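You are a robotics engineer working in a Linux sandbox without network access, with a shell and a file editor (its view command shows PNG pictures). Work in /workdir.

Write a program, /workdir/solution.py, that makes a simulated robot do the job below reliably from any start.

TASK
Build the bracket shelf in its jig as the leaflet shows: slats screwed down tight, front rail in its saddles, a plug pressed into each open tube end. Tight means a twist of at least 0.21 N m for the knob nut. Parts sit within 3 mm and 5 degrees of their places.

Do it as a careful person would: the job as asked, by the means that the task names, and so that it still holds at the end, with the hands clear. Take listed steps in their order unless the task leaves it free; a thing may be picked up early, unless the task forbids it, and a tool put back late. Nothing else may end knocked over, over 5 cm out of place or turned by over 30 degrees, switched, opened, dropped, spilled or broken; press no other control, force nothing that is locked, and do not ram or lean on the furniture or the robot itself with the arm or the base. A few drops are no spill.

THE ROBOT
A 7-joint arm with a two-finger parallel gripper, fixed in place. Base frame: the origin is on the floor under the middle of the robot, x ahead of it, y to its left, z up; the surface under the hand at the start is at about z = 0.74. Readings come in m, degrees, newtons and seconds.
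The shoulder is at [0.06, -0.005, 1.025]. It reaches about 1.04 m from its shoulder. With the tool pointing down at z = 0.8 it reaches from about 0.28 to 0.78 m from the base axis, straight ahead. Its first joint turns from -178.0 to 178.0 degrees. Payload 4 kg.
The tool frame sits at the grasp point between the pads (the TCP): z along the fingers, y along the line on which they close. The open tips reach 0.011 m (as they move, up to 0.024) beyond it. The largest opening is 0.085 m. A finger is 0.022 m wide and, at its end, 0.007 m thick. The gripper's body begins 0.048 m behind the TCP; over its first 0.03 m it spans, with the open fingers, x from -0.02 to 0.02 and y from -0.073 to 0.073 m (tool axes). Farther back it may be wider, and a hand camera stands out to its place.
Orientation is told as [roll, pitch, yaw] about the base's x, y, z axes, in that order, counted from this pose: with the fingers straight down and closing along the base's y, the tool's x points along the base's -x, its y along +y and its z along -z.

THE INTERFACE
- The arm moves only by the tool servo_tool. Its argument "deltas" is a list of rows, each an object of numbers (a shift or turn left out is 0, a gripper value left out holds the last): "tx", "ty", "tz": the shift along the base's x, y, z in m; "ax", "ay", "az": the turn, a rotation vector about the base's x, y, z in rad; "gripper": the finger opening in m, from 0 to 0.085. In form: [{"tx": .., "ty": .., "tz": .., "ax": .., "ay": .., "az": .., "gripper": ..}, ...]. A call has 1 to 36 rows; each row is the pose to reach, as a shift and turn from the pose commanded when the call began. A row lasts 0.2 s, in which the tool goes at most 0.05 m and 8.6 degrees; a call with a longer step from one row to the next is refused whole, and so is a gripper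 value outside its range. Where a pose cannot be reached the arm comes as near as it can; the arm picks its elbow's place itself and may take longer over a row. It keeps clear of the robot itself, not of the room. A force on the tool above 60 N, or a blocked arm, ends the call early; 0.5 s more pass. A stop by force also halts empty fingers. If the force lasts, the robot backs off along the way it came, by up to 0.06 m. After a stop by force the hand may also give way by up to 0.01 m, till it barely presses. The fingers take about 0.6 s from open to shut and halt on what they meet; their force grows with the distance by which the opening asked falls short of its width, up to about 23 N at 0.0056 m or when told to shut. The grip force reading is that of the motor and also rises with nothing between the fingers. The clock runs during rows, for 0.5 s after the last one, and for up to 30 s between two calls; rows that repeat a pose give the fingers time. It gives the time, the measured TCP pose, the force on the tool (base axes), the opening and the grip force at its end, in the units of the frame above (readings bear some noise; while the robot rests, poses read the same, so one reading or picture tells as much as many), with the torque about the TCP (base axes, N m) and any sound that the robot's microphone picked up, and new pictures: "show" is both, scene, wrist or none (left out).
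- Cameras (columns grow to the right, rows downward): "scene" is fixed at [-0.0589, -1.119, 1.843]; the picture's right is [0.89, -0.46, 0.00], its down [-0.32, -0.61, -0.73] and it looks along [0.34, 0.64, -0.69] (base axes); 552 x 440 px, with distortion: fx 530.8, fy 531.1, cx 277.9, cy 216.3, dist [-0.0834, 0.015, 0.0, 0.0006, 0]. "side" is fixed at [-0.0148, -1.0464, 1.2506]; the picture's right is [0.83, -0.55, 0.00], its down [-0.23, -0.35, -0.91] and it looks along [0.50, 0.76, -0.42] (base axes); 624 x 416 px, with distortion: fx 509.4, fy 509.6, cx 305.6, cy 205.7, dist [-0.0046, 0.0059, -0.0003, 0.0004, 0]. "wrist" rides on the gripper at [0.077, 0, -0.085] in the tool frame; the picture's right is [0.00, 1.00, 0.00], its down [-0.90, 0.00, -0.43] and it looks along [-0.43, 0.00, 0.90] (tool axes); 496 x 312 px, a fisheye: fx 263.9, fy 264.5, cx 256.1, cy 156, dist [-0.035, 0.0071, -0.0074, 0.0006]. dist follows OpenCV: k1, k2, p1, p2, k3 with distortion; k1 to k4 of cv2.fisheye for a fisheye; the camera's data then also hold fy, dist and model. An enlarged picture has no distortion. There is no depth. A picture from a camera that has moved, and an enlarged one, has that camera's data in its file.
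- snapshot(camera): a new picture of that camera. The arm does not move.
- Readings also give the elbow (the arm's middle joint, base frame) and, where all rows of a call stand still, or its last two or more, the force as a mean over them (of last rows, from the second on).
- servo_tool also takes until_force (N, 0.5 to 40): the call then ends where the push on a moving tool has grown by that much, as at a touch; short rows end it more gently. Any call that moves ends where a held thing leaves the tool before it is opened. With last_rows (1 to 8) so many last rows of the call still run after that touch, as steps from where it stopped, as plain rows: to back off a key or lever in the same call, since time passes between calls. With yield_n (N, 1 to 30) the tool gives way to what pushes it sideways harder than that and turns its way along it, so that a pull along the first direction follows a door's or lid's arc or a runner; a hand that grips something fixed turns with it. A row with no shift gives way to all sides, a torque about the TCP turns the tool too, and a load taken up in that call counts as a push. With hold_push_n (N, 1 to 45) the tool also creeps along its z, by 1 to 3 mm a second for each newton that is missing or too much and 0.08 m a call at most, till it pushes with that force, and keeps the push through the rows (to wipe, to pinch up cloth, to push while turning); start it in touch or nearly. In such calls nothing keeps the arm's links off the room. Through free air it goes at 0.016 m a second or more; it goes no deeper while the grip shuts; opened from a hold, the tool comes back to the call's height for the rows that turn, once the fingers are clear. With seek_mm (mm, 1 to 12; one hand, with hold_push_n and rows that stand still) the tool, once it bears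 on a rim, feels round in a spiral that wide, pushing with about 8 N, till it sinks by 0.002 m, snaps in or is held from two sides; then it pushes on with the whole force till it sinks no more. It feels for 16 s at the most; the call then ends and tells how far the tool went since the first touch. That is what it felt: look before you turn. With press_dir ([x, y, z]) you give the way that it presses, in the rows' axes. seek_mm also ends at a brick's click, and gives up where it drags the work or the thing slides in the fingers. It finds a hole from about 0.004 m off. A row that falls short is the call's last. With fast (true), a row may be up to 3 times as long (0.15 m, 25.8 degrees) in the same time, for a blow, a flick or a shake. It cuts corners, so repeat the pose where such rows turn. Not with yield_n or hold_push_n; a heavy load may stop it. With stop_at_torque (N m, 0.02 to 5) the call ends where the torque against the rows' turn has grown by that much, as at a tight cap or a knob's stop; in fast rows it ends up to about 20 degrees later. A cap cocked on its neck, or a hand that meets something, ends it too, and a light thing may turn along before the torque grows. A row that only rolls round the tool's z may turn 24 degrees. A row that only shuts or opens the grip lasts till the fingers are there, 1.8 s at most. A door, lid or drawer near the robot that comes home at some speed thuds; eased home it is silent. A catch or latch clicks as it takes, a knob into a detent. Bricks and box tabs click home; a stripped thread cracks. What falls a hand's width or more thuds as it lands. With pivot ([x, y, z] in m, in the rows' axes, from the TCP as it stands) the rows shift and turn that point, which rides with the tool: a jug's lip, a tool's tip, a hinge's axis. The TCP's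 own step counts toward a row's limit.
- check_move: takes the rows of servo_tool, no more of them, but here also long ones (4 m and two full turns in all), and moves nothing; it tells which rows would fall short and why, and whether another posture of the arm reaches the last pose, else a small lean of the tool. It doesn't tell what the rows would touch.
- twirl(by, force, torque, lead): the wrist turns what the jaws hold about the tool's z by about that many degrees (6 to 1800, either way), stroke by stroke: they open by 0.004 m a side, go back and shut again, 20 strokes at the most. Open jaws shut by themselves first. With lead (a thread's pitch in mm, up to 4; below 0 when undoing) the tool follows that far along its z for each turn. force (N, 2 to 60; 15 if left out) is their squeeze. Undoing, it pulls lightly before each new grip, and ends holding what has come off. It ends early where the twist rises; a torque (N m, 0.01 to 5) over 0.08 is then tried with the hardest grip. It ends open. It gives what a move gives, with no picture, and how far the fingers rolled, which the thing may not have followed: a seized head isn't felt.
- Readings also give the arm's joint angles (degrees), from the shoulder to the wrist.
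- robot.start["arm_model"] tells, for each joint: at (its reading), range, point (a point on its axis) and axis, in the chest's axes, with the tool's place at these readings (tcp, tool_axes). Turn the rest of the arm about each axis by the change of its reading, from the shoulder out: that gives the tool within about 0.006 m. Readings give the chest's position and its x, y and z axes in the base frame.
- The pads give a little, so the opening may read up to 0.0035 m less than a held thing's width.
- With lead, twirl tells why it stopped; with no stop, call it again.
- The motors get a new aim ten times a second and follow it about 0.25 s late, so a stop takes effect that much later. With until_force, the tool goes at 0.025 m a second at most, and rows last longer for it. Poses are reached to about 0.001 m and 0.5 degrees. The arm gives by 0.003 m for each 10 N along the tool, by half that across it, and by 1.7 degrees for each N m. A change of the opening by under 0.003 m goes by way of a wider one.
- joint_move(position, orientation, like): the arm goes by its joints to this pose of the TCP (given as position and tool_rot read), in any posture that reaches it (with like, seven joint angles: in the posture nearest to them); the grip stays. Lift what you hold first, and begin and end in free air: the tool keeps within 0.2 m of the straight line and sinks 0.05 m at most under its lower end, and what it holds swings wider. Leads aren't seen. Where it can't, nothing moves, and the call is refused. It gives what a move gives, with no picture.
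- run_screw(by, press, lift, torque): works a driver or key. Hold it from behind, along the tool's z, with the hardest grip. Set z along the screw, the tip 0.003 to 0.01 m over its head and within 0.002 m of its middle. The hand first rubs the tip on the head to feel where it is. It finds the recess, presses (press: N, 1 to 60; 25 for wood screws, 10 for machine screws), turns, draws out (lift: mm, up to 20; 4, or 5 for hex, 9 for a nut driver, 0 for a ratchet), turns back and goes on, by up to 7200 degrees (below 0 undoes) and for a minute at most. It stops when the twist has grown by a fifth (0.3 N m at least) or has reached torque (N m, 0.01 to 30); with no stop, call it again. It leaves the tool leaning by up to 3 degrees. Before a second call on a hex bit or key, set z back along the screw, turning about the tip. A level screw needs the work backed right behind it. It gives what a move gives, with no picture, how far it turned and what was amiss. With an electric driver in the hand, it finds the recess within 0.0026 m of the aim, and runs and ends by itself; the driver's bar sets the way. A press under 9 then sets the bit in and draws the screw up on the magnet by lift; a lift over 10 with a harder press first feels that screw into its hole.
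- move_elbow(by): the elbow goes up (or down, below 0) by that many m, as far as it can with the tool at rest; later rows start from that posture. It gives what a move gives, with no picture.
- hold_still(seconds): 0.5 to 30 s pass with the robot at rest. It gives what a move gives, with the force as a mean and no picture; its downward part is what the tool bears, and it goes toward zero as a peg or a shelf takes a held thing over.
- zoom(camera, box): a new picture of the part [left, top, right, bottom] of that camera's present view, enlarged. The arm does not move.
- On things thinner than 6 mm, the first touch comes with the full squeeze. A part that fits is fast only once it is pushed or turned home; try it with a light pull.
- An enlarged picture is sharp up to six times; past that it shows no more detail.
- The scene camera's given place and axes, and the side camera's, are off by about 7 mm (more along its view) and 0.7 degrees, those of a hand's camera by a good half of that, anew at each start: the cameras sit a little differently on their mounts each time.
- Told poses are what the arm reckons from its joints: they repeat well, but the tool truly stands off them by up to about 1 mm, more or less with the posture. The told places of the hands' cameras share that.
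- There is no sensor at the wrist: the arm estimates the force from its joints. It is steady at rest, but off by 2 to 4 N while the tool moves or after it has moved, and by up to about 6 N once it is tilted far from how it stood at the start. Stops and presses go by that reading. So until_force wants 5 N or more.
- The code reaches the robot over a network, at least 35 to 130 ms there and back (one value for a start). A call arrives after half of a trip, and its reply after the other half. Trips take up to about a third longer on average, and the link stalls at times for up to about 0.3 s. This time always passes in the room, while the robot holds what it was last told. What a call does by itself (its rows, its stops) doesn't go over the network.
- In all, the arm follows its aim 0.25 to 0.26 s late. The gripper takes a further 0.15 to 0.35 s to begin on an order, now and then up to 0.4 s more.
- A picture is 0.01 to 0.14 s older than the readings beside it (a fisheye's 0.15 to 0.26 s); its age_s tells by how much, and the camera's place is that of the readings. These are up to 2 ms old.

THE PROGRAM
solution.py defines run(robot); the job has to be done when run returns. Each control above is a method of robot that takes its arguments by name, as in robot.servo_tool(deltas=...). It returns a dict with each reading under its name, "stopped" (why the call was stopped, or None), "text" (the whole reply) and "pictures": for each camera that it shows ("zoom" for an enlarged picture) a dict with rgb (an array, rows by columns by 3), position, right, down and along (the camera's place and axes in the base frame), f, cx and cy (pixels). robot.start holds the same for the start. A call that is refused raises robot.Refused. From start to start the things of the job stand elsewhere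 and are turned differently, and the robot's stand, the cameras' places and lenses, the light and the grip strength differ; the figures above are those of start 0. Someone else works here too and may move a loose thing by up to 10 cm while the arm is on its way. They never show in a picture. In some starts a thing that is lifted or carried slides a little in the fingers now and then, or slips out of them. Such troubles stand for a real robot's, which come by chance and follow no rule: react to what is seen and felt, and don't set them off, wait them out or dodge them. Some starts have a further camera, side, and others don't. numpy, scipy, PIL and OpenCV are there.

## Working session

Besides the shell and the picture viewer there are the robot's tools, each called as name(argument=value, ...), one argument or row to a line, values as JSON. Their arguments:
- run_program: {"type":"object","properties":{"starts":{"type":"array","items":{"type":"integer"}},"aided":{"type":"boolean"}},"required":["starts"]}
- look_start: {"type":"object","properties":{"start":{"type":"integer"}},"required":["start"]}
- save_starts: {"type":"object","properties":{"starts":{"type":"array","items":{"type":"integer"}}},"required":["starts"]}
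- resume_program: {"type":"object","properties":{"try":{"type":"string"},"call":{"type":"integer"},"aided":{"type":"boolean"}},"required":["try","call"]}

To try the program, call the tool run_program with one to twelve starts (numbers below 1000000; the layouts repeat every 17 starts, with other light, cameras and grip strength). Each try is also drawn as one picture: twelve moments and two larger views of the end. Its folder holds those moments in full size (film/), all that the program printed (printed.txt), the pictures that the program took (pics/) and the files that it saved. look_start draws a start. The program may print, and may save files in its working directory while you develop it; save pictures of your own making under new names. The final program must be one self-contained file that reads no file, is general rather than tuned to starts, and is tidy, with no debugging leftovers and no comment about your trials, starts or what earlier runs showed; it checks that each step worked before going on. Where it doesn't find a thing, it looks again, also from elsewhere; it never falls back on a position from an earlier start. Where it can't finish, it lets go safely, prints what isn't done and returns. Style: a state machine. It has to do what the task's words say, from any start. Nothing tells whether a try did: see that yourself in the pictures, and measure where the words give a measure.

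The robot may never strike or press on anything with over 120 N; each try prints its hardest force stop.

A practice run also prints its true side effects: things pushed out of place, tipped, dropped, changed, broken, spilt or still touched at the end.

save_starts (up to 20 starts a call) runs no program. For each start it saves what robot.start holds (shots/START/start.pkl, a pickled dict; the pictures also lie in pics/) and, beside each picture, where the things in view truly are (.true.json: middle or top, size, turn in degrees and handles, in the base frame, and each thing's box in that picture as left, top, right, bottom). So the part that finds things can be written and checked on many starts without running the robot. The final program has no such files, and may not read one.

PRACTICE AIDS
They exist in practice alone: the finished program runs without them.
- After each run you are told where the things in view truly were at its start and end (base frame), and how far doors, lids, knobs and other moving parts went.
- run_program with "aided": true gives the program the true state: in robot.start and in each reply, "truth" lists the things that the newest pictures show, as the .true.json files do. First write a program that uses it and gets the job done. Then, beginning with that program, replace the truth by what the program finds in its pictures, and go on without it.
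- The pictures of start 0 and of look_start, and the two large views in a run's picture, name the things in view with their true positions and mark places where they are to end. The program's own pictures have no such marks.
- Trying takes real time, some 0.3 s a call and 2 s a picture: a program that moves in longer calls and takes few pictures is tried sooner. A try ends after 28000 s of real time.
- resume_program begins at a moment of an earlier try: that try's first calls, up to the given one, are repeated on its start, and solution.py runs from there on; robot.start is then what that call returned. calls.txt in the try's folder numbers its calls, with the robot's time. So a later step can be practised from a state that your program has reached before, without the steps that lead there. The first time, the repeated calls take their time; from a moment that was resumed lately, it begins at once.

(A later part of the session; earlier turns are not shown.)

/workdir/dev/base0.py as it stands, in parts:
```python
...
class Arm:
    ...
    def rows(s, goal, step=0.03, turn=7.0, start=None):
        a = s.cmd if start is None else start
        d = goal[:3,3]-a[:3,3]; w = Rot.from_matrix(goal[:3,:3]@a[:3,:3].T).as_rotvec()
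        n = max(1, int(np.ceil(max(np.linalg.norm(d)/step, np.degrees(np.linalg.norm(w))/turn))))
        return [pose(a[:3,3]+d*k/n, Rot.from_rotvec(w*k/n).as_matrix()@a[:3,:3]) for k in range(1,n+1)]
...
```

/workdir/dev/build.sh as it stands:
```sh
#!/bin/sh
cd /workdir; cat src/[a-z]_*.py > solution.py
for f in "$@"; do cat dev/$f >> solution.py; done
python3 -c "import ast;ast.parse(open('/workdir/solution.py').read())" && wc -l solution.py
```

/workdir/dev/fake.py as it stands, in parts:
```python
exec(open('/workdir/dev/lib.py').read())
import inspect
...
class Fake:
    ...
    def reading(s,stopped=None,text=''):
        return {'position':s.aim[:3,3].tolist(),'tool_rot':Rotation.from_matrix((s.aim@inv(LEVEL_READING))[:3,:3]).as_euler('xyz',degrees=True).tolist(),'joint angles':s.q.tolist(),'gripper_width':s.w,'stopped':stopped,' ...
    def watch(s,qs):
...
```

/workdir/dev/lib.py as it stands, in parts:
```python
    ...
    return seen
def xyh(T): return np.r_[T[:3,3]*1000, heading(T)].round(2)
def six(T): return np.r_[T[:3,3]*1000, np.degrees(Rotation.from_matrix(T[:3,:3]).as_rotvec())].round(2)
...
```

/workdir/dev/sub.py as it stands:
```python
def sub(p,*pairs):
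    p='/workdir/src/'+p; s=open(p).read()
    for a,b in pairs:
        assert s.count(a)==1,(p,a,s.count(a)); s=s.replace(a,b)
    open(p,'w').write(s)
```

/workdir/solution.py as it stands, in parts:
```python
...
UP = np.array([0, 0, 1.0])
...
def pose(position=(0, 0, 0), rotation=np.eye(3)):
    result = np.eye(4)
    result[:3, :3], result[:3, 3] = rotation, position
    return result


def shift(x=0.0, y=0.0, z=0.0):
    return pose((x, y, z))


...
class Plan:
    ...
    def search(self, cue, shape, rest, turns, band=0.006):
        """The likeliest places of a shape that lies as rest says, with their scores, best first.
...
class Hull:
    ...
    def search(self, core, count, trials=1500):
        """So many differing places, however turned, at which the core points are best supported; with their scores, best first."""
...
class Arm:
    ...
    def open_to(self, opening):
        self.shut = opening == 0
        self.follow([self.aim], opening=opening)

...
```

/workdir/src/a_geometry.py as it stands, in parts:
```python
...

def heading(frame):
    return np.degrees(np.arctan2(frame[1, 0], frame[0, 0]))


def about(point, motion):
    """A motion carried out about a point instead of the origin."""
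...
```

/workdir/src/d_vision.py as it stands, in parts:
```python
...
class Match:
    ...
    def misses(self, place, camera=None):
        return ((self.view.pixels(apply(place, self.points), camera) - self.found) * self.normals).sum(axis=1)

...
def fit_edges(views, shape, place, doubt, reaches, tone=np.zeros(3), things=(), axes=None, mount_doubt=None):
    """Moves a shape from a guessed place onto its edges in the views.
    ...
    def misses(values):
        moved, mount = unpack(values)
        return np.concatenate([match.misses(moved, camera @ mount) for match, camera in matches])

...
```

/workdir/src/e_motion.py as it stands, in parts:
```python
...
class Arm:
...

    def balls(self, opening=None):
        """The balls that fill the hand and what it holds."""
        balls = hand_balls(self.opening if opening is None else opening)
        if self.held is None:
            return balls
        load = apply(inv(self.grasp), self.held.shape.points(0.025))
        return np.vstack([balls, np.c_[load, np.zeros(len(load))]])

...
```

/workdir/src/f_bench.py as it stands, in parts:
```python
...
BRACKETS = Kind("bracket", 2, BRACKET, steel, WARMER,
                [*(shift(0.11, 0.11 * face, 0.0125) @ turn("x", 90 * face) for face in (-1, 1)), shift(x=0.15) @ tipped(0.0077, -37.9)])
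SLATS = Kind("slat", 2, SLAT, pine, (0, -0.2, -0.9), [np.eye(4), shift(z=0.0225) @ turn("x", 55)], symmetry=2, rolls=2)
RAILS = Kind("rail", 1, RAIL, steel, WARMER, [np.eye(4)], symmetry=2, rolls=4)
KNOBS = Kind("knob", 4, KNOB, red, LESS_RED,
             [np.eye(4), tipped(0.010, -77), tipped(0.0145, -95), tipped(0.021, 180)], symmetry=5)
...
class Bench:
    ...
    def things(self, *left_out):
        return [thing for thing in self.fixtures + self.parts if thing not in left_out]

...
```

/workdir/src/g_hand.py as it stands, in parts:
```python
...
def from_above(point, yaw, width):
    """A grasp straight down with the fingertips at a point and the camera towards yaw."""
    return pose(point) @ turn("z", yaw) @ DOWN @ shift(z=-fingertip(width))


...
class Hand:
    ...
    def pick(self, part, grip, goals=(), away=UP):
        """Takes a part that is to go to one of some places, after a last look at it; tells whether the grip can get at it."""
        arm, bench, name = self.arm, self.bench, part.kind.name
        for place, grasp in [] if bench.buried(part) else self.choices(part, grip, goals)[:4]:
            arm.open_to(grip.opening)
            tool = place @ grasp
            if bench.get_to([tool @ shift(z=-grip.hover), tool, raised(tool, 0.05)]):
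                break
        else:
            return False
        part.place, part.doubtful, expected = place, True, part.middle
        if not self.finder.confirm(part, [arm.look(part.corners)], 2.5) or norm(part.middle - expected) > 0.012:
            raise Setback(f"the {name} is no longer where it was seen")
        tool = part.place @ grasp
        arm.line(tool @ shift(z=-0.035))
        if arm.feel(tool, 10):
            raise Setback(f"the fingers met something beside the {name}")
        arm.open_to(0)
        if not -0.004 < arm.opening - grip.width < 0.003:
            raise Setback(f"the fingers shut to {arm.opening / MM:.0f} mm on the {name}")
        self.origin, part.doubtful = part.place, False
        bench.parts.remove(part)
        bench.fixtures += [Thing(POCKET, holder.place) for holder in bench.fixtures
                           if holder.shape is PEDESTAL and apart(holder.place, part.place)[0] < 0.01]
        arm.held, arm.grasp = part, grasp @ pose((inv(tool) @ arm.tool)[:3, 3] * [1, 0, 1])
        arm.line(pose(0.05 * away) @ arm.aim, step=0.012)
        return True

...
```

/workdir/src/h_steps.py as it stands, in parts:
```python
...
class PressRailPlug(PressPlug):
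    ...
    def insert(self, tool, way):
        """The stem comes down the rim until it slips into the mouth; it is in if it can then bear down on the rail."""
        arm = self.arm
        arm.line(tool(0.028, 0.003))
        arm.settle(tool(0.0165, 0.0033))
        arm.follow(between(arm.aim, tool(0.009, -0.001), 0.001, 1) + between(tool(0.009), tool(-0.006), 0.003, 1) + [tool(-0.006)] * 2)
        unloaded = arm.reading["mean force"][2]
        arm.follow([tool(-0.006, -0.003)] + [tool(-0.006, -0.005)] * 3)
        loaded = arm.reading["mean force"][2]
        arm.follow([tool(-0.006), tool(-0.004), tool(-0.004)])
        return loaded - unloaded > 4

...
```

```bash
cd /workdir; cat src/b_shapes.py; dev/build.sh; python3 - <<'EOF'
import ast,re,collections
s=open('/workdir/solution.py').read(); t=ast.parse(s)
names=set()
for n in ast.walk(t):
    if isinstance(n,(ast.FunctionDef,ast.ClassDef)): names.add(n.name)
    if isinstance(n,ast.Name) and isinstance(n.ctx,ast.Store): names.add(n.id)
    if isinstance(n,ast.Attribute) and isinstance(n.ctx,ast.Store): names.add(n.attr)
    if isinstance(n,ast.arg): names.add(n.arg)
c=collections.Counter(re.findall(r'\w+',s))
print('once:',[n for n in names if c[n]<2])
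print('long lines',sum(len(l)>140 for l in s.splitlines()),max(map(len,s.splitlines())))
print([l for l in s.splitlines() if re.search(r'open\(|print\(|import |start \d|trial run|debug|TODO',l)])
EOF
```

```text
# ---------------------------------------------------------------- shapes (given in mm)

class Shape:
    """A solid made of boxes, with samples along the edges that a picture can show.

    A box is (x0, x1, y0, y1, z0, z1, edge radius); bars are rounded only along their length.
    An edge sample holds a point, the normals of the two faces that meet there, their rounding,
    and whether it is the rim of a dark hole.
    """

    def __init__(self, boxes, rims=(), spacing=2.0, box_edges=True, bars=False):
        self.boxes = np.array(boxes, float) * MM
        edges = [self._box_edges(spacing * MM, bars)] if box_edges else []
        self.edges, self.corners = np.vstack(edges + list(rims)), self.points(10)

    def _box_edges(self, spacing, bars):
        found = []
        for box, axis, (s1, s2) in itertools.product(self.boxes, range(3), itertools.product((-1, 1), repeat=2)):
            limits, radius = box[:6].reshape(3, 2), box[6]
            a1, a2 = (axis + 1) % 3, (axis + 2) % 3
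            low, high = limits[axis]
            margin = min(radius + MM, 0.3 * (high - low))
            rows = np.zeros((max(2, int((high - low) / spacing)), 11))
            rows[:, axis] = np.linspace(low + margin, high - margin, len(rows))
            rows[:, a1], rows[:, a2] = limits[a1, int(s1 > 0)], limits[a2, int(s2 > 0)]
            rows[:, 3 + a1], rows[:, 6 + a2] = s1, s2
            rows[:, 9] = 0 if bars and axis != np.ptp(limits, axis=1).argmax() else radius
            found.append(rows)
        rows = np.vstack(found)
        point, n1, n2 = rows[:, :3], 0.2 * MM * rows[:, 3:6], 0.2 * MM * rows[:, 6:9]
        covered = [self.distance(point + nudge) < 0 for nudge in (n1 - n2, n2 - n1, n1 + n2)]
        return rows[~np.any(covered, axis=0)]

    def distance(self, points):
        """How far points (in the shape's frame) are outside it."""
        nearest, coordinates = np.inf, np.moveaxis(points, -1, 0).copy()
        for box in self.boxes:
            x, y, z = (np.maximum(low - along, along - high) for along, low, high in zip(coordinates, box[0:6:2], box[1:6:2]))
            outside = np.sqrt(sum(np.maximum(out, 0) ** 2 for out in (x, y, z)))
            nearest = np.minimum(nearest, outside + np.minimum(np.maximum(np.maximum(x, y), z), 0))
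        return nearest

    def hides(self, points, eye):
        """Whether the shape stands between each of the points and the eye."""
        way = (eye - points + 1e-12)[:, None]
        low = (self.boxes[:, 0:6:2] - points[:, None]) / way
        high = (self.boxes[:, 1:6:2] - points[:, None]) / way
        enter, leave = np.minimum(low, high).max(axis=2), np.maximum(low, high).min(axis=2)
        return ((enter < leave) & (leave > 0) & (enter < 1)).any(axis=1)

    def pieces(self, spacing):
        """For each box, points that fill it out to its corners."""
        grids = [np.meshgrid(*[np.linspace(low, high, int((high - low) / spacing) + 2)
                               for low, high in box[:6].reshape(3, 2)]) for box in self.boxes]
        return [np.reshape(grid, (3, -1)).T for grid in grids]

    def points(self, spacing):
        return np.vstack(self.pieces(spacing))

    def core(self, depth):
        """About a hundred points that lie that deep under its edges."""
        edges = self.edges[self.edges[:, 10] == 0]
        edges = edges[::len(edges) // 100 + 1]
        return edges[:, :3] - (depth + 0.3 * edges[:, 9:10]) * (edges[:, 3:6] + edges[:, 6:9])


def rim(face, outline, normals, radius=0.0, hole=True):
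    """Edge samples along an outline (mm) in the xy plane of face, whose z is the surface normal."""
    count = len(outline)
    flat = np.zeros((count, 1))
    return np.c_[apply(face, np.c_[outline * MM, flat]), np.tile(face[:3, 2], (count, 1)),
                 np.c_[normals, flat] @ face[:3, :3].T, flat + radius * MM, flat + hole]


CIRCLE = np.c_[np.cos(np.radians(np.arange(0, 360, 10))), np.sin(np.radians(np.arange(0, 360, 10)))]


def round_hole(face, radius):
    return rim(face, radius * CIRCLE, -CIRCLE)


def round_end(face, radius, rounding=0.0):
    return rim(face, radius * CIRCLE, CIRCLE, rounding, hole=False)


def square_hole(face, half):
    sides = np.repeat([[1, 0], [0, 1], [-1, 0], [0, -1]], 17, axis=0)
    along = np.tile(np.linspace(2 - half, half - 2, 17), 4)[:, None]
    return rim(face, half * sides + along * sides[:, ::-1], -sides)


def mirrored(box):
    """A box and its mirror image in the xz plane."""
    return [box, (*box[:2], -box[3], -box[2], *box[4:])]


def star_rims():
    """The upper and lower edge of a knob's five-lobed head."""
    angles = np.radians(np.arange(0, 360, 4))
    outline = (14.4 + 1.6 * np.cos(5 * angles))[:, None] * np.c_[np.cos(angles), np.sin(angles)]
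    along = np.roll(outline, -1, axis=0) - np.roll(outline, 1, axis=0)
    normals = np.c_[along[:, 1], -along[:, 0]] / norm(along, axis=1)[:, None]
    return [rim(face, outline, normals, 2.8, hole=False)
            for face in (shift(z=21 * MM), shift(z=11 * MM) @ turn("x", 180))]


# The jig's frame is on the bench top, midway between its sockets; x points away from the robot.
JIG = Shape([(-200, 45, -150, 150, 0, 12, 1.5)] + [box for half in (
    (-182, -160.5, 82, 138, 12, 187, 1.5), (-182, -160.5, 82, 97, 187, 202, 1.5),
    (-182, -160.5, 123, 138, 187, 202, 1.5), (13, 39.5, 82, 138, 12, 152, 1.5),
    (-28.3, -13.5, 82, 138, 12, 34, 2), (-13.5, 13, 82, 97, 12, 34, 2),
    (-13.5, 13, 123, 138, 12, 34, 2)) for box in mirrored(half)], spacing=5)

# A bracket's frame is under the foot of its upright; its arm points along -x.
STUDS_X, SADDLE_X, ARM_TOP = (-55 * MM, -138 * MM), -203.5 * MM, 200 * MM
UPRIGHT_END = shift(z=ARM_TOP)
ARM_END = shift(x=-237.5 * MM, z=187.5 * MM) @ turn("y", -90)
BRACKET = Shape([(-12.5, 12.5, -12.5, 12.5, 0, 200, 1.5), (-237.5, -12.5, -12.5, 12.5, 175, 200, 1.5),
                 (-58, -52, -3, 3, 200, 228, 2.9), (-141, -135, -3, 3, 200, 228, 2.9),
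                 (-189, -185, -10, 10, 200, 213, 0.3), (-222, -218, -10, 10, 200, 213, 0.3)],
                [square_hole(UPRIGHT_END, 10.5), square_hole(ARM_END, 10.5)], bars=True)
STUD = Shape([(-3, 3, -3, 3, 0, 27, 2.9)], [round_end(shift(z=27 * MM), 3), round_end(shift(z=28 * MM), 2)], spacing=0.8, bars=True)

# Slat and rail lie along x with their frame under their middle.
SLAT = Shape([(-150, 150, -27.5, 27.5, 0, 15, 1.0)],
             [round_hole(shift(x=x * MM, z=15 * MM), 4.25) for x in (-110, 110)], spacing=3)
RAIL_ENDS = [shift(x=side * 139 * MM, z=12.5 * MM) @ turn("y", side * 90) for side in (1, -1)]
RAIL = Shape([(-139, 139, -12.5, 12.5, 0, 25, 1.5)], [square_hole(end, 10.5) for end in RAIL_ENDS], bars=True)

# A plug's frame is under its cap, where the tube's end comes to lie; a knob's is under its hub.
PLUG = Shape([(-12.2, 12.2, -12.2, 12.2, 0, 10.9, 1.4), (-8.6, 8.6, -8.6, 8.6, -14, 0, 1)]
             + [(-half, half, -half, half, z - 1.4, z, 0.3) for half, z in ((10.2, -3.2), (10.2, -7), (9.4, -10.9))], spacing=1.2)
KNOB = Shape([(-11, 11, -11, 11, 11, 20, 0), (-7, 7, -7, 7, 0.5, 11, 0)],
             star_rims() + [round_hole(shift(z=20.3 * MM), 2.9), round_end(turn("x", 180), 10, 1)], box_edges=False)

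# In the jig's frame: the bench with the walls at its left and back, and the free bench top.
BENCH = Shape([(-320, 380, -600, 600, -50, 0, 0)], spacing=500)
WALLS = Shape([(-900, 500, 600, 700, -500, 900, 0), (380, 500, -900, 700, -500, 900, 0)], spacing=500)
BENCH_TILES = Shape([(x, x + 138, y, y + 148, -1, 0, 0) for x in range(-316, 300, 138) for y in range(-592, 500, 148)], spacing=500)
BENCH_AREA = (-0.315, 0.30, -0.595, 0.595)
BENCH_SPACE = (-0.33, -0.6, 0), (0.38, 0.6, 0.3)

# The leaflet's board leans back from its lower edge, on a folded stand.
LEAFLET = Shape([(0, 4, -210, 210, 0, 297, 0)], spacing=10)
LEAFLET_LEAN = turn("y", 28)
LEAFLET_STAND = Shape([(0, 195, -210, 210, 0, 2, 0), (40, 195, -210, 210, 0, 75, 0), (80, 160, -210, 210, 75, 150, 0)], spacing=500)
LEAFLET_FOOT = Shape([(0, 40, -210, 210, 0, 1, 0)], spacing=500)

# The piece of the holder round one plug, and the dark pocket that the plug leaves in it.
PEDESTAL = Shape([(-30, 30, -30, 30, -21, 0, 0)], spacing=500)
POCKET = Shape([(-10, 10, -10, 10, -1, 0, 0)], spacing=500)

# The room that is kept clear while the bench is looked over.
UNSEEN = Shape([(-320, 390, -600, 600, 0, 250, 0)], spacing=500)


class Thing:
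    """A shape at a place."""

    def __init__(self, shape, place):
        self.shape, self.place = shape, place

    @property
    def corners(self):
        return apply(self.place, self.shape.corners)

    @property
    def middle(self):
        return (self.corners.min(axis=0) + self.corners.max(axis=0)) / 2

    def distance(self, points):
        return self.shape.distance(apply(inv(self.place), points))

    def hides(self, points, eye):
        local = inv(self.place)
        return self.shape.hides(apply(local, points), apply(local, eye))


2137 solution.py
once: ['recover', 'orient', 'finish', 'heading', 'prepare', 'inspect', 'rearrange']
long lines 8 151
['import contextlib', 'import enum', 'import itertools', 'import cv2', 'import numpy as np', 'from scipy.ndimage import map_coordinates', 'from scipy.spatial.transform import Rotation', '    def reopen(self):', '            self.twin.reopen()', '                print(f"{self.step.name}: {setback}")', '                base.reopen()', '                print(f"not done: {step.name}")']
```

```bash
cd /workdir; python3 - <<'EOF'
exec(open('/workdir/dev/sub.py').read())
H='''def heading(frame):
    return np.degrees(np.arctan2(frame[1, 0], frame[0, 0]))


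'''
sub('a_geometry.py',(H,''))
for f in ('lib.py','dbg.py'):
    s=open('/workdir/dev/'+f).read(); s=s.replace('def xyh(T)','def heading(T): return np.degrees(np.arctan2(T[1,0],T[0,0]))\ndef xyh(T)',1); open('/workdir/dev/'+f,'w').write(s)
sub('e_motion.py',('''    def balls(self, opening=None):''','''    @property
    def upward_force(self):
        """The force that pushes the tool up, as a mean if the tool has rested."""
        return self.reading.get("mean force", self.reading["ft_force"])[2]

    def balls(self, opening=None):'''))
sub('h_steps.py',('''        unloaded = arm.reading["mean force"][2]''','''        unloaded = arm.upward_force'''),('''        loaded = arm.reading["mean force"][2]''','''        loaded = arm.upward_force'''))
s=open('/workdir/dev/fake.py').read().replace("'mean force':[0,0,0]","'mean force':[0,0,0],'ft_force':[0,0,0]"); open('/workdir/dev/fake.py','w').write(s)
EOF
awk 'length>140{print FILENAME": "FNR": "$0}' src/*.py
```

```text
src/d_vision.py: 142:         slope = np.array([misses(values + 0.01 * step) - misses(values) for step in np.eye(len(free))]).reshape(len(free), len(clear)).T / 0.01
src/f_bench.py: 79: LAID_OUT = {BRACKETS: (BRACKETS.rests[:2], range(0, 360, 3)), SLATS: (SLATS.rests[:1], range(0, 180, 2)), RAILS: (RAILS.rests, range(0, 180, 2)),
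src/g_hand.py: 30:     """A roomy and a tight grip that close along the y of one of some frames, from any side, with the fingertips one of some depths past its origin."""
src/g_hand.py: 47: PLUG_AGAINST_TUBE = Grip([(0, shift(0.0057, 0, -0.0048) @ turn("y", 70) @ from_above((0, 0, 0), yaw, 0.04)) for yaw in (90, -90)], 0.04, 0.052, 0.04)
src/g_hand.py: 218:             ways = [[pose(share * slide + height * UP) @ tool for share, height in ((0, 0.03), (0, 0.004), (0.5, 0.004), (1, 0.004), (1, 0.03))]
src/h_steps.py: 63:         fits = [fit_edges(views, part.shape, seated.place @ shift(x=slide), (2, 2, 1, 1, 1, 30 if self.kind is KNOBS else 1), (5, 3, 1.5, 1),
src/h_steps.py: 344:         seen = [fit_edges(views, BRACKET, part.place, (2, 2, 0.2, 0, 0, 0), (4, 2, 1), things=self.bench.things(part))[0] for part in brackets]
src/h_steps.py: 360:         *(ScrewKnob(hand, f"{row} {side} knob nut", shift(x, sign * 0.11, 0.227)) for row, x in rows.items() for side, sign in SIDES.items()),
```

```bash
cd /workdir; python3 - <<'EOF'
exec(open('/workdir/dev/sub.py').read())
sub('d_vision.py',('''        slope = np.array([misses(values + 0.01 * step) - misses(values) for step in np.eye(len(free))]).reshape(len(free), len(clear)).T / 0.01
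''','''        changes = [misses(values + 0.01 * step) - misses(values) for step in np.eye(len(free))]
        slope = np.reshape(changes, (len(free), len(clear))).T / 0.01
'''))
sub('f_bench.py',('''LAID_OUT = {BRACKETS: (BRACKETS.rests[:2], range(0, 360, 3)), SLATS: (SLATS.rests[:1], range(0, 180, 2)), RAILS: (RAILS.rests, range(0, 180, 2)),
            KNOBS:''','''LAID_OUT = {BRACKETS: (BRACKETS.rests[:2], range(0, 360, 3)), SLATS: (SLATS.rests[:1], range(0, 180, 2)),
            RAILS: (RAILS.rests, range(0, 180, 2)), KNOBS:'''))
sub('g_hand.py',('''    """A roomy and a tight grip that close along the y of one of some frames, from any side, with the fingertips one of some depths past its origin."""
''','''    """A roomy and a tight grip that close along the y of one of some frames.

    They come from any side, and have the fingertips one of some depths past the frame's origin.
    """
'''),
('''from_above((0, 0, 0), yaw, 0.04)) for yaw in (90, -90)], 0.04, 0.052, 0.04)''','''from_above((0, 0, 0), yaw, 0.04))
                          for yaw in (90, -90)], 0.04, 0.052, 0.04)'''),
('''            ways = [[pose(share * slide + height * UP) @ tool for share, height in ((0, 0.03), (0, 0.004), (0.5, 0.004), (1, 0.004), (1, 0.03))]
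                    for tool in tools]
''','''            ways = [[pose(share * slide + height * UP) @ tool for share, height in stroke] for tool in tools]
'''),
('''        arm.open_to(0)
        for slide in bench.slides''','''        stroke = (0, 0.03), (0, 0.004), (0.5, 0.004), (1, 0.004), (1, 0.03)
        arm.open_to(0)
        for slide in bench.slides'''))
sub('h_steps.py',('''        fits = [fit_edges(views, part.shape, seated.place @ shift(x=slide), (2, 2, 1, 1, 1, 30 if self.kind is KNOBS else 1), (5, 3, 1.5, 1),
''','''        doubt = 2, 2, 1, 1, 1, 30 if self.kind is KNOBS else 1
        fits = [fit_edges(views, part.shape, seated.place @ shift(x=slide), doubt, (5, 3, 1.5, 1),
'''),
('''things=self.bench.things(part))[0] for part in brackets]''','''things=self.bench.things(part))[0]
                for part in brackets]'''),
('''sign * 0.11, 0.227)) for row, x in rows.items() for side''','''sign * 0.11, 0.227))
          for row, x in rows.items() for side'''))
EOF
awk 'length>140{print FILENAME": "FNR": "$0}' src/*.py; timeout 200 python3 dev/fake.py 1 | cut -c1-100; dev/build.sh; cp solution.py old/solution_051.py; rm -rf old/src_9; cp -r src old/src_9
```

```text
layout 1 15
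   knob taken at slant 15
   put knob [-131. -176.    0. -172.] -> [-155. -395.    0.  135.] up 1.0
   put rail [-84. 420.   0.  -1.] -> [-35. 365.   0.   0.] up 1.0
   sim 649 cpu 31 hits [(np.float64(-3.1), "plug in the rail's left end", ['open_to', 'push_home', '
2146 solution.py
```

run_program(
  starts=[67,68,69,70,71,72,73,74],
)

```text
start 67: the program ran to its end; ended at 2940 s after 1457 calls; force stops 0; side effects: none; picture: runs/051_start67/film.png
truly, at the start (base frame, m): shelf bracket middle [0.181, -0.644, 0.752], turned 129.0 degrees; shelf bracket middle [0.08, -0.678, 0.752], turned -45.0 degrees; pine slat middle [0.535, -0.241, 0.747], turned -45.0 degrees; pine slat middle [0.582, -0.157, 0.747], turned -51.0 degrees; front rail middle [0.651, -0.088, 0.752], turned -52.0 degrees; knob nut middle [0.308, -0.554, 0.75], turned -156.0 degrees; knob nut middle [0.211, -0.64, 0.75], turned -149.0 degrees; knob nut middle [0.132, -0.447, 0.75], turned -83.0 degrees; knob nut middle [0.144, -0.631, 0.75], turned -171.0 degrees; tube plug middle [0.717, 0.027, 0.758], turned -135.0 degrees; tube plug middle [0.677, -0.013, 0.758], turned -135.0 degrees; tube plug middle [0.759, -0.016, 0.758], turned -135.0 degrees; tube plug middle [0.72, -0.055, 0.758], turned -135.0 degrees; tube plug middle [0.802, -0.058, 0.758], turned -135.0 degrees; tube plug middle [0.762, -0.098, 0.758], turned -135.0 degrees
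truly, at the end (base frame, m): shelf bracket middle [0.469, -0.316, 0.866], turned -135.0 degrees; shelf bracket middle [0.314, -0.472, 0.866], turned -135.0 degrees; pine slat middle [0.433, -0.435, 0.959], turned -134.0 degrees; pine slat middle [0.375, -0.376, 0.959], turned -135.0 degrees; front rail middle [0.334, -0.321, 0.964], turned -135.0 degrees; knob nut middle [0.296, -0.454, 0.977], turned -175.0 degrees; knob nut middle [0.355, -0.513, 0.977], turned -156.0 degrees; knob nut middle [0.509, -0.357, 0.977], turned 156.0 degrees; knob nut middle [0.451, -0.298, 0.977], turned -142.0 degrees; tube plug middle [0.394, -0.552, 0.951], turned 135.0 degrees; tube plug middle [0.548, -0.396, 0.951], turned -135.0 degrees; tube plug middle [0.227, -0.384, 0.939], turned 45.0 degrees; tube plug middle [0.382, -0.228, 0.939], turned 45.0 degrees; tube plug middle [0.237, -0.419, 0.964], turned -45.0 degrees; tube plug middle [0.431, -0.223, 0.964], turned -45.0 degrees; shelf leaflet middle [0.422, -0.835, 0.873], turned -123.0 degrees
front right knob nut: the fingers shut to 0 mm on the knob
front rail: the rail slipped out of the fingers
plug in the rail's right end: the plug is not seen at its place
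plug in the rail's right end: no plug is in sight
plug in the rail's right end: no plug is in sight
plug in the rail's right end: no plug is in sight
plug in the rail's right end: no plug is in sight
plug in the rail's right end: no plug is in sight
plug in the rail's right end: no plug is in sight
plug in the rail's right end: no plug is in sight
plug in the rail's right end: no plug is in sight
plug in the rail's right end: no plug is in sight
not done: plug in the rail's right end

start 68: the program ran to its end; ended at 1902 s after 909 calls; force stops 0; side effects: none; picture: runs/051_start68/film.png
truly, at the start (base frame, m): shelf bracket middle [0.448, -0.417, 0.752], turned 170.0 degrees; shelf bracket middle [0.38, -0.51, 0.752], turned 159.0 degrees; pine slat middle [0.396, 0.096, 0.747], turned -2.0 degrees; pine slat middle [0.447, 0.202, 0.747], turned -5.0 degrees; front rail middle [0.446, 0.283, 0.752], turned -1.0 degrees; knob nut middle [0.258, -0.121, 0.75], turned 43.0 degrees; knob nut middle [0.489, -0.468, 0.75], turned -84.0 degrees; knob nut middle [0.354, -0.455, 0.75], turned -56.0 degrees; knob nut middle [0.39, -0.542, 0.75], turned -108.0 degrees; tube plug middle [0.338, 0.425, 0.758], turned -90.0 degrees; tube plug middle [0.338, 0.37, 0.758], turned -90.0 degrees; tube plug middle [0.398, 0.426, 0.758], turned -90.0 degrees; tube plug middle [0.398, 0.37, 0.758], turned -90.0 degrees; tube plug middle [0.458, 0.426, 0.758], turned -90.0 degrees; tube plug middle [0.458, 0.37, 0.758], turned -90.0 degrees
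truly, at the end (base frame, m): shelf bracket middle [0.405, 0.008, 0.866], turned -90.0 degrees; shelf bracket middle [0.406, -0.212, 0.866], turned -90.0 degrees; pine slat middle [0.464, -0.102, 0.959], turned -90.0 degrees; pine slat middle [0.381, -0.102, 0.959], turned -90.0 degrees; front rail middle [0.314, -0.102, 0.964], turned -90.0 degrees; knob nut middle [0.463, 0.008, 0.977], turned 86.0 degrees; knob nut middle [0.38, 0.008, 0.977], turned -84.0 degrees; knob nut middle [0.464, -0.212, 0.977], turned -29.0 degrees; knob nut middle [0.381, -0.212, 0.977], turned -151.0 degrees; tube plug middle [0.519, -0.212, 0.951], turned -180.0 degrees; tube plug middle [0.518, 0.007, 0.951], turned 180.0 degrees; tube plug middle [0.282, -0.211, 0.939], turned 90.0 degrees; tube plug middle [0.282, 0.008, 0.939], turned 90.0 degrees; tube plug middle [0.314, -0.24, 0.964], turned -180.0 degrees; tube plug middle [0.313, 0.036, 0.964], turned 0.0 degrees

start 69: the program ran to its end; ended at 687 s after 334 calls; force stops 1, the hardest at 60 N; side effects: none; picture: runs/051_start69/film.png
truly, at the start (base frame, m): shelf bracket middle [0.137, -0.613, 0.752], turned 132.0 degrees; shelf bracket middle [0.034, -0.641, 0.752], turned 124.0 degrees; pine slat middle [0.554, -0.256, 0.747], turned -51.0 degrees; pine slat middle [0.576, -0.135, 0.747], turned -46.0 degrees; front rail middle [0.674, -0.083, 0.752], turned -46.0 degrees; knob nut middle [0.22, -0.471, 0.75], turned 143.0 degrees; knob nut middle [0.376, -0.614, 0.75], turned -169.0 degrees; knob nut middle [0.136, -0.583, 0.75], turned -138.0 degrees; knob nut middle [0.137, -0.67, 0.75], turned -122.0 degrees; tube plug middle [0.682, 0.062, 0.758], turned -135.0 degrees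; tube plug middle [0.642, 0.023, 0.758], turned -133.0 degrees; tube plug middle [0.724, 0.02, 0.758], turned -135.0 degrees; tube plug middle [0.684, -0.02, 0.758], turned -135.0 degrees; tube plug middle [0.766, -0.023, 0.758], turned -135.0 degrees; tube plug middle [0.727, -0.062, 0.758], turned -135.0 degrees
truly, at the end (base frame, m): shelf bracket middle [0.135, -0.61, 0.752], turned 131.0 degrees; shelf bracket middle [0.034, -0.641, 0.752], turned 124.0 degrees; pine slat middle [0.554, -0.256, 0.747], turned -51.0 degrees; pine slat middle [0.576, -0.135, 0.747], turned -46.0 degrees; front rail middle [0.674, -0.083, 0.752], turned -46.0 degrees; knob nut middle [0.229, -0.545, 0.75], turned 143.0 degrees; knob nut middle [0.376, -0.614, 0.75], turned -169.0 degrees; knob nut middle [0.136, -0.583, 0.75], turned -138.0 degrees; knob nut middle [0.137, -0.67, 0.75], turned -122.0 degrees; tube plug middle [0.682, 0.062, 0.758], turned -135.0 degrees; tube plug middle [0.642, 0.023, 0.758], turned -133.0 degrees; tube plug middle [0.724, 0.02, 0.758], turned -135.0 degrees; tube plug middle [0.684, -0.02, 0.758], turned -135.0 degrees; tube plug middle [0.766, -0.023, 0.758], turned -135.0 degrees; tube plug middle [0.727, -0.062, 0.758], turned -135.0 degrees
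left bracket: the fingers shut to 0 mm on the knob
left bracket: a journey ended early: the force on the tool passed its limit at 60 N (the readings are from after the stop); the commanded pose is now the measured one
not done: left bracket
not done: right bracket
not done: plug in the left upright
not done: plug in the right upright
not done: plug in the left arm
not done: plug in the right arm
not done: back slat
not done: front slat
not done: back left knob nut
not done: back right knob nut
not done: front left knob nut
not done: front right knob nut
not done: front rail
not done: plug in the rail's left end
not done: plug in the rail's right end

start 70: the program ran to its end; ended at 3267 s after 1678 calls; force stops 0; side effects: shelf plug4 on the floor; picture: runs/051_start70/film.png
truly, at the start (base frame, m): shelf bracket middle [0.127, -0.634, 0.752], turned 135.0 degrees; shelf bracket middle [-0.008, -0.657, 0.752], turned -52.0 degrees; pine slat middle [0.416, -0.188, 0.747], turned -39.0 degrees; pine slat middle [0.55, -0.169, 0.747], turned -46.0 degrees; front rail middle [0.604, -0.084, 0.752], turned -44.0 degrees; knob nut middle [0.128, -0.343, 0.75], turned 138.0 degrees; knob nut middle [0.036, -0.435, 0.75], turned 53.0 degrees; knob nut middle [0.119, -0.284, 0.75], turned 131.0 degrees; knob nut middle [0.069, -0.729, 0.75], turned -127.0 degrees; tube plug middle [0.611, 0.062, 0.758], turned -135.0 degrees; tube plug middle [0.571, 0.023, 0.758], turned -135.0 degrees; tube plug middle [0.653, 0.02, 0.758], turned -135.0 degrees; tube plug middle [0.614, -0.02, 0.758], turned -135.0 degrees; tube plug middle [0.696, -0.023, 0.758], turned -135.0 degrees; tube plug middle [0.656, -0.062, 0.758], turned -135.0 degrees
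truly, at the end (base frame, m): shelf bracket middle [0.363, -0.282, 0.866], turned -135.0 degrees; shelf bracket middle [0.208, -0.437, 0.866], turned -135.0 degrees; pine slat middle [0.326, -0.4, 0.959], turned -135.0 degrees; pine slat middle [0.268, -0.341, 0.959], turned -135.0 degrees; front rail middle [0.221, -0.294, 0.964], turned -135.0 degrees; knob nut middle [0.345, -0.264, 0.977], turned 152.0 degrees; knob nut middle [0.404, -0.323, 0.977], turned 106.0 degrees; knob nut middle [0.249, -0.477, 0.977], turned 110.0 degrees; knob nut middle [0.19, -0.419, 0.977], turned 162.0 degrees; tube plug middle [0.288, -0.516, 0.951], turned 135.0 degrees; tube plug middle [0.443, -0.362, 0.951], turned 135.0 degrees; tube plug middle [0.121, -0.349, 0.939], turned 45.0 degrees; tube plug middle [0.276, -0.194, 0.939], turned 45.0 degrees; tube plug middle [0.103, -0.448, 0.012], turned 43.0 degrees; tube plug middle [0.318, -0.197, 0.964], turned -45.0 degrees; shelf leaflet middle [0.298, -0.865, 0.873], turned -133.0 degrees
front rail: the rail slipped out of the fingers
plug in the rail's left end: the plug slipped out of the fingers
plug in the rail's left end: the plug slipped out of the fingers
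plug in the rail's right end: the plug did not snap in
plug in the rail's right end: no plug is in sight
plug in the rail's right end: no plug is in sight
plug in the rail's right end: no plug is in sight
plug in the rail's right end: no plug is in sight
plug in the rail's right end: no plug is in sight
plug in the rail's right end: no plug is in sight
plug in the rail's right end: no plug is in sight
plug in the rail's right end: no plug is in sight
plug in the rail's right end: no plug is in sight
not done: plug in the rail's right end

start 71: the program ran to its end; ended at 2175 s after 910 calls; force stops 0; side effects: none; picture: runs/051_start71/film.png
truly, at the start (base frame, m): shelf bracket middle [0.242, -0.547, 0.752], turned 134.0 degrees; shelf bracket middle [0.105, -0.592, 0.752], turned 28.0 degrees; pine slat middle [0.577, -0.14, 0.747], turned -48.0 degrees; pine slat middle [0.65, -0.09, 0.747], turned -47.0 degrees; front rail middle [0.798, -0.07, 0.752], turned -47.0 degrees; knob nut middle [0.18, -0.36, 0.75], turned -120.0 degrees; knob nut middle [0.161, -0.531, 0.75], turned -120.0 degrees; knob nut middle [0.256, -0.261, 0.75], turned -88.0 degrees; knob nut middle [0.156, -0.613, 0.75], turned -122.0 degrees; tube plug middle [0.752, 0.133, 0.758], turned -135.0 degrees; tube plug middle [0.713, 0.093, 0.758], turned -135.0 degrees; tube plug middle [0.795, 0.09, 0.758], turned -135.0 degrees; tube plug middle [0.755, 0.051, 0.758], turned -135.0 degrees; tube plug middle [0.837, 0.048, 0.758], turned -135.0 degrees; tube plug middle [0.798, 0.008, 0.758], turned -135.0 degrees
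truly, at the end (base frame, m): shelf bracket middle [0.504, -0.211, 0.866], turned -135.0 degrees; shelf bracket middle [0.349, -0.366, 0.866], turned -135.0 degrees; pine slat middle [0.468, -0.329, 0.959], turned -135.0 degrees; pine slat middle [0.41, -0.27, 0.959], turned -135.0 degrees; front rail middle [0.363, -0.222, 0.964], turned -135.0 degrees; knob nut middle [0.39, -0.407, 0.977], turned -139.0 degrees; knob nut middle [0.486, -0.193, 0.977], turned -54.0 degrees; knob nut middle [0.545, -0.251, 0.977], turned -112.0 degrees; knob nut middle [0.331, -0.348, 0.977], turned -124.0 degrees; tube plug middle [0.417, -0.123, 0.939], turned -135.0 degrees; tube plug middle [0.583, -0.29, 0.951], turned -135.0 degrees; tube plug middle [0.46, -0.125, 0.964], turned -45.0 degrees; tube plug middle [0.428, -0.446, 0.951], turned 135.0 degrees; tube plug middle [0.266, -0.32, 0.964], turned 135.0 degrees; tube plug middle [0.262, -0.278, 0.939], turned 45.0 degrees
left bracket: the fingers shut to 0 mm on the knob
plug in the left arm: the plug slipped out of the fingers

start 72: the program ran to its end; ended at 1631 s after 622 calls; force stops 0; side effects: none; picture: runs/051_start72/film.png
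truly, at the start (base frame, m): shelf bracket middle [0.162, -0.613, 0.752], turned 140.0 degrees; shelf bracket middle [0.042, -0.637, 0.752], turned -50.0 degrees; pine slat middle [0.561, -0.266, 0.747], turned -41.0 degrees; pine slat middle [0.622, -0.208, 0.747], turned -44.0 degrees; front rail middle [0.704, -0.136, 0.752], turned -37.0 degrees; knob nut middle [0.119, -0.402, 0.75], turned -74.0 degrees; knob nut middle [0.138, -0.638, 0.75], turned -142.0 degrees; knob nut middle [0.031, -0.654, 0.75], turned -145.0 degrees; knob nut middle [0.096, -0.538, 0.75], turned -112.0 degrees; tube plug middle [0.682, 0.062, 0.758], turned -135.0 degrees; tube plug middle [0.642, 0.022, 0.758], turned -135.0 degrees; tube plug middle [0.724, 0.02, 0.758], turned -135.0 degrees; tube plug middle [0.684, -0.02, 0.758], turned -135.0 degrees; tube plug middle [0.766, -0.023, 0.758], turned -135.0 degrees; tube plug middle [0.727, -0.062, 0.758], turned -135.0 degrees
truly, at the end (base frame, m): shelf bracket middle [0.433, -0.281, 0.866], turned -135.0 degrees; shelf bracket middle [0.279, -0.437, 0.866], turned -135.0 degrees; pine slat middle [0.396, -0.401, 0.959], turned -134.0 degrees; pine slat middle [0.338, -0.341, 0.959], turned -135.0 degrees; front rail middle [0.292, -0.293, 0.964], turned -135.0 degrees; knob nut middle [0.474, -0.322, 0.977], turned -13.0 degrees; knob nut middle [0.415, -0.263, 0.977], turned -107.0 degrees; knob nut middle [0.261, -0.419, 0.977], turned -151.0 degrees; knob nut middle [0.319, -0.478, 0.977], turned -85.0 degrees; tube plug middle [0.358, -0.517, 0.951], turned 135.0 degrees; tube plug middle [0.513, -0.361, 0.951], turned -135.0 degrees; tube plug middle [0.192, -0.349, 0.939], turned 45.0 degrees; tube plug middle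 [0.346, -0.194, 0.939], turned 45.0 degrees; tube plug middle [0.195, -0.39, 0.964], turned 135.0 degrees; tube plug middle [0.389, -0.195, 0.964], turned -45.0 degrees

start 73: the program ran to its end; ended at 3240 s after 1573 calls; force stops 0; side effects: shelf plug4 on the floor; picture: runs/051_start73/film.png
truly, at the start (base frame, m): shelf bracket middle [0.48, -0.255, 0.752], turned -175.0 degrees; shelf bracket middle [0.452, -0.386, 0.752], turned 70.0 degrees; pine slat middle [0.415, 0.273, 0.747], turned -1.0 degrees; pine slat middle [0.376, 0.362, 0.747], turned 1.0 degrees; front rail middle [0.463, 0.455, 0.752], turned 3.0 degrees; knob nut middle [0.243, -0.075, 0.75], turned 68.0 degrees; knob nut middle [0.468, -0.247, 0.75], turned -81.0 degrees; knob nut middle [0.387, -0.258, 0.75], turned -93.0 degrees; knob nut middle [0.27, -0.233, 0.75], turned 101.0 degrees; tube plug middle [0.338, 0.576, 0.758], turned -90.0 degrees; tube plug middle [0.338, 0.52, 0.758], turned -90.0 degrees; tube plug middle [0.398, 0.576, 0.758], turned -90.0 degrees; tube plug middle [0.398, 0.52, 0.758], turned -90.0 degrees; tube plug middle [0.458, 0.576, 0.758], turned -90.0 degrees; tube plug middle [0.458, 0.52, 0.758], turned -90.0 degrees
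truly, at the end (base frame, m): shelf bracket middle [0.406, 0.158, 0.866], turned -90.0 degrees; shelf bracket middle [0.406, -0.061, 0.866], turned -90.0 degrees; pine slat middle [0.464, 0.048, 0.959], turned -90.0 degrees; pine slat middle [0.381, 0.049, 0.959], turned -90.0 degrees; front rail middle [0.314, 0.049, 0.964], turned -90.0 degrees; knob nut middle [0.381, -0.061, 0.977], turned -2.0 degrees; knob nut middle [0.463, 0.158, 0.977], turned -35.0 degrees; knob nut middle [0.464, -0.061, 0.977], turned -48.0 degrees; knob nut middle [0.38, 0.158, 0.977], turned 164.0 degrees; tube plug middle [0.282, 0.158, 0.939], turned 90.0 degrees; tube plug middle [0.518, 0.158, 0.951], turned -90.0 degrees; tube plug middle [0.314, 0.186, 0.964], turned 0.0 degrees; tube plug middle [0.519, -0.061, 0.951], turned -180.0 degrees; tube plug middle [-0.134, -0.803, 0.012], turned 84.0 degrees; tube plug middle [0.282, -0.061, 0.939], turned 90.0 degrees; shelf leaflet middle [0.752, -0.244, 0.873], turned -89.0 degrees
plug in the right arm: the plug slipped out of the fingers
front slat: the fingers met something beside the slat
plug in the rail's right end: the plug did not snap in
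plug in the rail's right end: the place for the plug is not where it should be
plug in the rail's right end: the plug slipped out of the fingers
plug in the rail's right end: no plug is in sight
plug in the rail's right end: no plug is in sight
plug in the rail's right end: no plug is in sight
plug in the rail's right end: no plug is in sight
plug in the rail's right end: no plug is in sight
plug in the rail's right end: no plug is in sight
plug in the rail's right end: no plug is in sight
not done: plug in the rail's right end

start 74: the program ran to its end; ended at 2921 s after 1555 calls; force stops 0; side effects: shelf plug5 on the floor; picture: runs/051_start74/film.png
truly, at the start (base frame, m): shelf bracket middle [0.432, -0.376, 0.752], turned 179.0 degrees; shelf bracket middle [0.398, -0.476, 0.752], turned 60.0 degrees; pine slat middle [0.398, 0.178, 0.747], turned 0.0 degrees; pine slat middle [0.458, 0.277, 0.747], turned -3.0 degrees; front rail middle [0.447, 0.343, 0.752], turned 1.0 degrees; knob nut middle [0.378, -0.401, 0.75], turned -78.0 degrees; knob nut middle [0.452, -0.369, 0.75], turned -59.0 degrees; knob nut middle [0.389, -0.492, 0.75], turned -62.0 degrees; knob nut middle [0.243, -0.296, 0.75], turned 139.0 degrees; tube plug middle [0.338, 0.476, 0.758], turned -90.0 degrees; tube plug middle [0.338, 0.42, 0.758], turned -90.0 degrees; tube plug middle [0.398, 0.476, 0.758], turned -90.0 degrees; tube plug middle [0.398, 0.42, 0.758], turned -90.0 degrees; tube plug middle [0.458, 0.476, 0.758], turned -90.0 degrees; tube plug middle [0.458, 0.42, 0.758], turned -90.0 degrees
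truly, at the end (base frame, m): shelf bracket middle [0.405, 0.058, 0.866], turned -90.0 degrees; shelf bracket middle [0.406, -0.161, 0.866], turned -90.0 degrees; pine slat middle [0.463, -0.053, 0.959], turned -90.0 degrees; pine slat middle [0.38, -0.052, 0.959], turned -90.0 degrees; front rail middle [0.314, -0.051, 0.964], turned -90.0 degrees; knob nut middle [0.38, 0.058, 0.977], turned -81.0 degrees; knob nut middle [0.464, -0.162, 0.977], turned -77.0 degrees; knob nut middle [0.381, -0.161, 0.977], turned -90.0 degrees; knob nut middle [0.463, 0.058, 0.977], turned 174.0 degrees; tube plug middle [0.281, 0.058, 0.939], turned 90.0 degrees; tube plug middle [0.518, 0.058, 0.951], turned -180.0 degrees; tube plug middle [0.282, -0.161, 0.939], turned -90.0 degrees; tube plug middle [0.519, -0.162, 0.951], turned -90.0 degrees; tube plug middle [0.313, 0.086, 0.964], turned -180.0 degrees; tube plug middle [0.798, 0.243, 0.012], turned -21.0 degrees; shelf leaflet middle [0.729, -0.358, 0.873], turned -101.0 degrees
left bracket: the bracket slipped out of the fingers
plug in the left arm: a move ended early: out of reach
plug in the rail's left end: the plug slipped out of the fingers
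plug in the rail's right end: no plug is in sight
plug in the rail's right end: no plug is in sight
plug in the rail's right end: no plug is in sight
plug in the rail's right end: no plug is in sight
plug in the rail's right end: no plug is in sight
plug in the rail's right end: no plug is in sight
plug in the rail's right end: no plug is in sight
plug in the rail's right end: no plug is in sight
plug in the rail's right end: no plug is in sight
plug in the rail's right end: no plug is in sight
not done: plug in the rail's right end
```

```bash
cd /workdir; ls runs/051_start69/pics | wc -l; ls runs/051_start69/pics | head -8; ls runs/051_start69/film; cat runs/051_start69/pics/$(ls runs/051_start69/pics | grep json | sed -n 5p); echo; awk '{printf "%s:%s:%s ", $1,$2,substr($4,1,2)}' runs/051_start69/calls.txt | cut -c1-5000
```

```text
134
000_scene.json
000_scene.png
000_side.json
000_side.png
000_wrist.json
000_wrist.png
001_scene.json
001_scene.png
00_0s.png
01_16s.png
02_46s.png
03_84s.png
04_112s.png
05_150s.png
06_201s.png
07_256s.png
08_329s.png
09_461s.png
10_579s.png
11_687s.png
{"position": [0.2924, -0.2723, 1.1589], "right": [0.6915, 0.7223, 0.002], "down": [0.6787, -0.6507, 0.3404], "along": [0.2472, -0.234, -0.9402], "f": 263.9, "cx": 256.1, "cy": 156.0, "fy": 264.5, "dist": [-0.035, 0.0071, -0.0074, 0.0006], "model": "fisheye", "age_s": 0.187}
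1:0.1:sn 2:2.3:se 3:5.3:jo 4:6.0:se 5:6.1:sn 6:10.3:jo 7:11.1:se 8:11.1:sn 9:13.3:jo 10:14.1:se 11:14.2:sn 12:15.8:jo 13:16.6:se 14:16.7:sn 15:18.9:jo 16:19.6:se 17:19.7:sn 18:22.2:jo 19:23.0:se 20:23.0:sn 21:25.9:jo 22:26.7:se 23:26.7:sn 24:28.6:jo 25:29.4:se 26:29.5:sn 27:32.8:jo 28:36.0:jo 29:36.8:se 30:36.8:sn 31:46.1:se 32:49.9:jo 33:51.9:jo 34:55.1:jo 35:55.9:se 36:55.9:zo 37:56.7:se 38:58.9:se 39:60.6:se 40:61.8:se 41:63.2:se 42:64.4:jo 43:66.3:jo 44:68.1:se 45:69.1:se 46:71.9:jo 47:74.6:jo 48:75.4:se 49:75.5:sn 50:78.5:jo 51:81.6:jo 52:82.3:se 53:82.4:sn 54:84.5:jo 55:86.0:se 56:86.1:sn 57:87.9:jo 58:88.7:se 59:88.7:sn 60:90.9:jo 61:91.7:se 62:91.7:sn 63:94.3:jo 64:95.1:se 65:95.2:sn 66:98.8:jo 67:99.6:se 68:99.7:sn 69:101.8:jo 70:102.6:se 71:102.7:sn 72:104.8:jo 73:105.5:se 74:105.6:sn 75:109.0:jo 76:109.8:se 77:109.8:sn 78:112.0:jo 79:112.9:se 80:113.0:sn 81:116.4:jo 82:119.8:jo 83:120.6:se 84:120.6:sn 85:123.8:jo 86:124.6:se 87:124.6:sn 88:127.7:jo 89:130.7:jo 90:133.7:jo 91:136.7:jo 92:137.5:se 93:137.6:sn 94:139.8:jo 95:141.9:jo 96:142.7:se 97:142.7:sn 98:150.0:jo 99:150.8:se 100:150.8:zo 101:152.9:jo 102:156.9:jo 103:161.0:jo 104:162.9:jo 105:163.6:se 106:163.7:zo 107:165.9:jo 108:166.7:se 109:166.8:zo 110:176.2:jo 111:178.5:jo 112:179.2:se 113:179.3:zo 114:182.4:jo 115:185.4:jo 116:188.4:jo 117:191.4:jo 118:192.2:se 119:192.3:zo 120:194.3:jo 121:197.9:jo 122:201.3:jo 123:203.2:jo 124:204.0:se 125:204.1:zo 126:211.4:se 127:215.0:jo 128:218.5:jo 129:219.3:se 130:219.3:zo 131:220.9:se 132:222.9:se 133:224.8:se 134:226.3:se 135:231.2:jo 136:232.5:se 137:235.1:se 138:236.3:se 139:237.7:se 140:240.2:jo 141:241.7:se 142:241.8:zo 143:246.3:jo 144:250.7:jo 145:251.5:se 146:251.5:zo 147:255.7:jo 148:259.7:jo 149:260.5:se 150:260.6:zo 151:270.4:se 152:274.3:jo 153:275.1:se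 154:275.2:zo 155:276.9:se 156:278.9:se 157:280.6:se 158:282.1:se 159:287.0:jo 160:288.4:se 161:291.0:se 162:292.2:se 163:293.5:se 164:295.6:jo 165:296.4:se 166:296.4:zo 167:300.9:jo 168:305.3:jo 169:306.1:se 170:306.1:zo 171:309.0:jo 172:311.8:jo 173:314.5:jo 174:317.2:jo 175:318.0:se 176:318.1:zo 177:329.3:se 178:333.1:jo 179:333.9:se 180:334.0:zo 181:335.9:se 182:338.0:se 183:339.4:se 184:340.9:se 185:347.6:jo 186:349.0:se 187:350.0:se 188:352.5:se 189:354.4:se 190:355.8:se 191:358.0:jo 192:358.8:se 193:358.8:zo 194:363.3:jo 195:367.7:jo 196:368.5:se 197:368.5:zo 198:371.4:jo 199:374.1:jo 200:376.9:jo 201:379.6:jo 202:380.4:se 203:380.4:zo 204:392.3:se 205:396.2:jo 206:396.9:se 207:397.0:zo 208:399.1:se 209:401.4:se 210:403.3:se 211:404.8:se 212:412.8:jo 213:414.2:se 214:416.9:se 215:418.8:se 216:420.1:se 217:422.5:jo 218:423.3:se 219:423.4:zo 220:427.9:jo 221:432.2:jo 222:433.2:se 223:433.3:zo 224:436.2:jo 225:438.9:jo 226:441.7:jo 227:444.4:jo 228:445.2:se 229:445.2:zo 230:457.1:se 231:460.9:jo 232:461.7:se 233:461.8:zo 234:463.6:se 235:465.8:se 236:467.4:se 237:469.0:se 238:474.9:jo 239:476.3:se 240:478.8:se 241:480.0:se 242:481.4:se 243:483.6:jo 244:484.4:se 245:484.4:zo 246:488.9:jo 247:493.3:jo 248:494.1:se 249:494.1:zo 250:497.0:jo 251:499.8:jo 252:502.5:jo 253:505.2:jo 254:506.0:se 255:506.1:zo 256:516.6:se 257:520.5:jo 258:521.2:se 259:521.3:zo 260:523.1:se 261:525.1:se 262:526.7:se 263:528.3:se 264:533.7:jo 265:535.1:se 266:537.5:se 267:538.7:se 268:540.0:se 269:542.2:jo 270:543.0:se 271:543.0:zo 272:547.5:jo 273:551.9:jo 274:552.7:se 275:552.7:zo 276:555.6:jo 277:558.3:jo 278:561.1:jo 279:563.8:jo 280:564.6:se 281:564.7:zo 282:575.6:se 283:579.5:jo 284:580.2:se 285:580.3:zo 286:582.1:se 287:584.1:se 288:585.8:se 289:587.4:se 290:593.1:jo 291:594.5:se 292:597.1:se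 293:598.2:se 294:599.6:se 295:601.9:jo 296:602.6:se 297:602.7:zo 298:607.2:jo 299:611.6:jo 300:612.5:se 301:612.5:zo 302:615.4:jo 303:618.1:jo 304:620.9:jo 305:623.6:jo 306:624.4:se 307:624.5:zo 308:635.9:se 309:639.8:jo 310:640.5:se 311:640.6:zo 312:642.4:se 313:644.6:se 314:646.3:se 315:647.8:se 316:653.5:jo 317:655.6:se 318:656.6:se 319:659.0:se 320:660.7:se 321:662.1:se 322:664.2:jo 323:665.0:se 324:665.0:zo 325:669.7:jo 326:674.0:jo 327:674.8:se 328:674.9:zo 329:677.7:jo 330:680.5:jo 331:683.2:jo 332:686.0:jo 333:686.9:se 334:687.0:zo 
```

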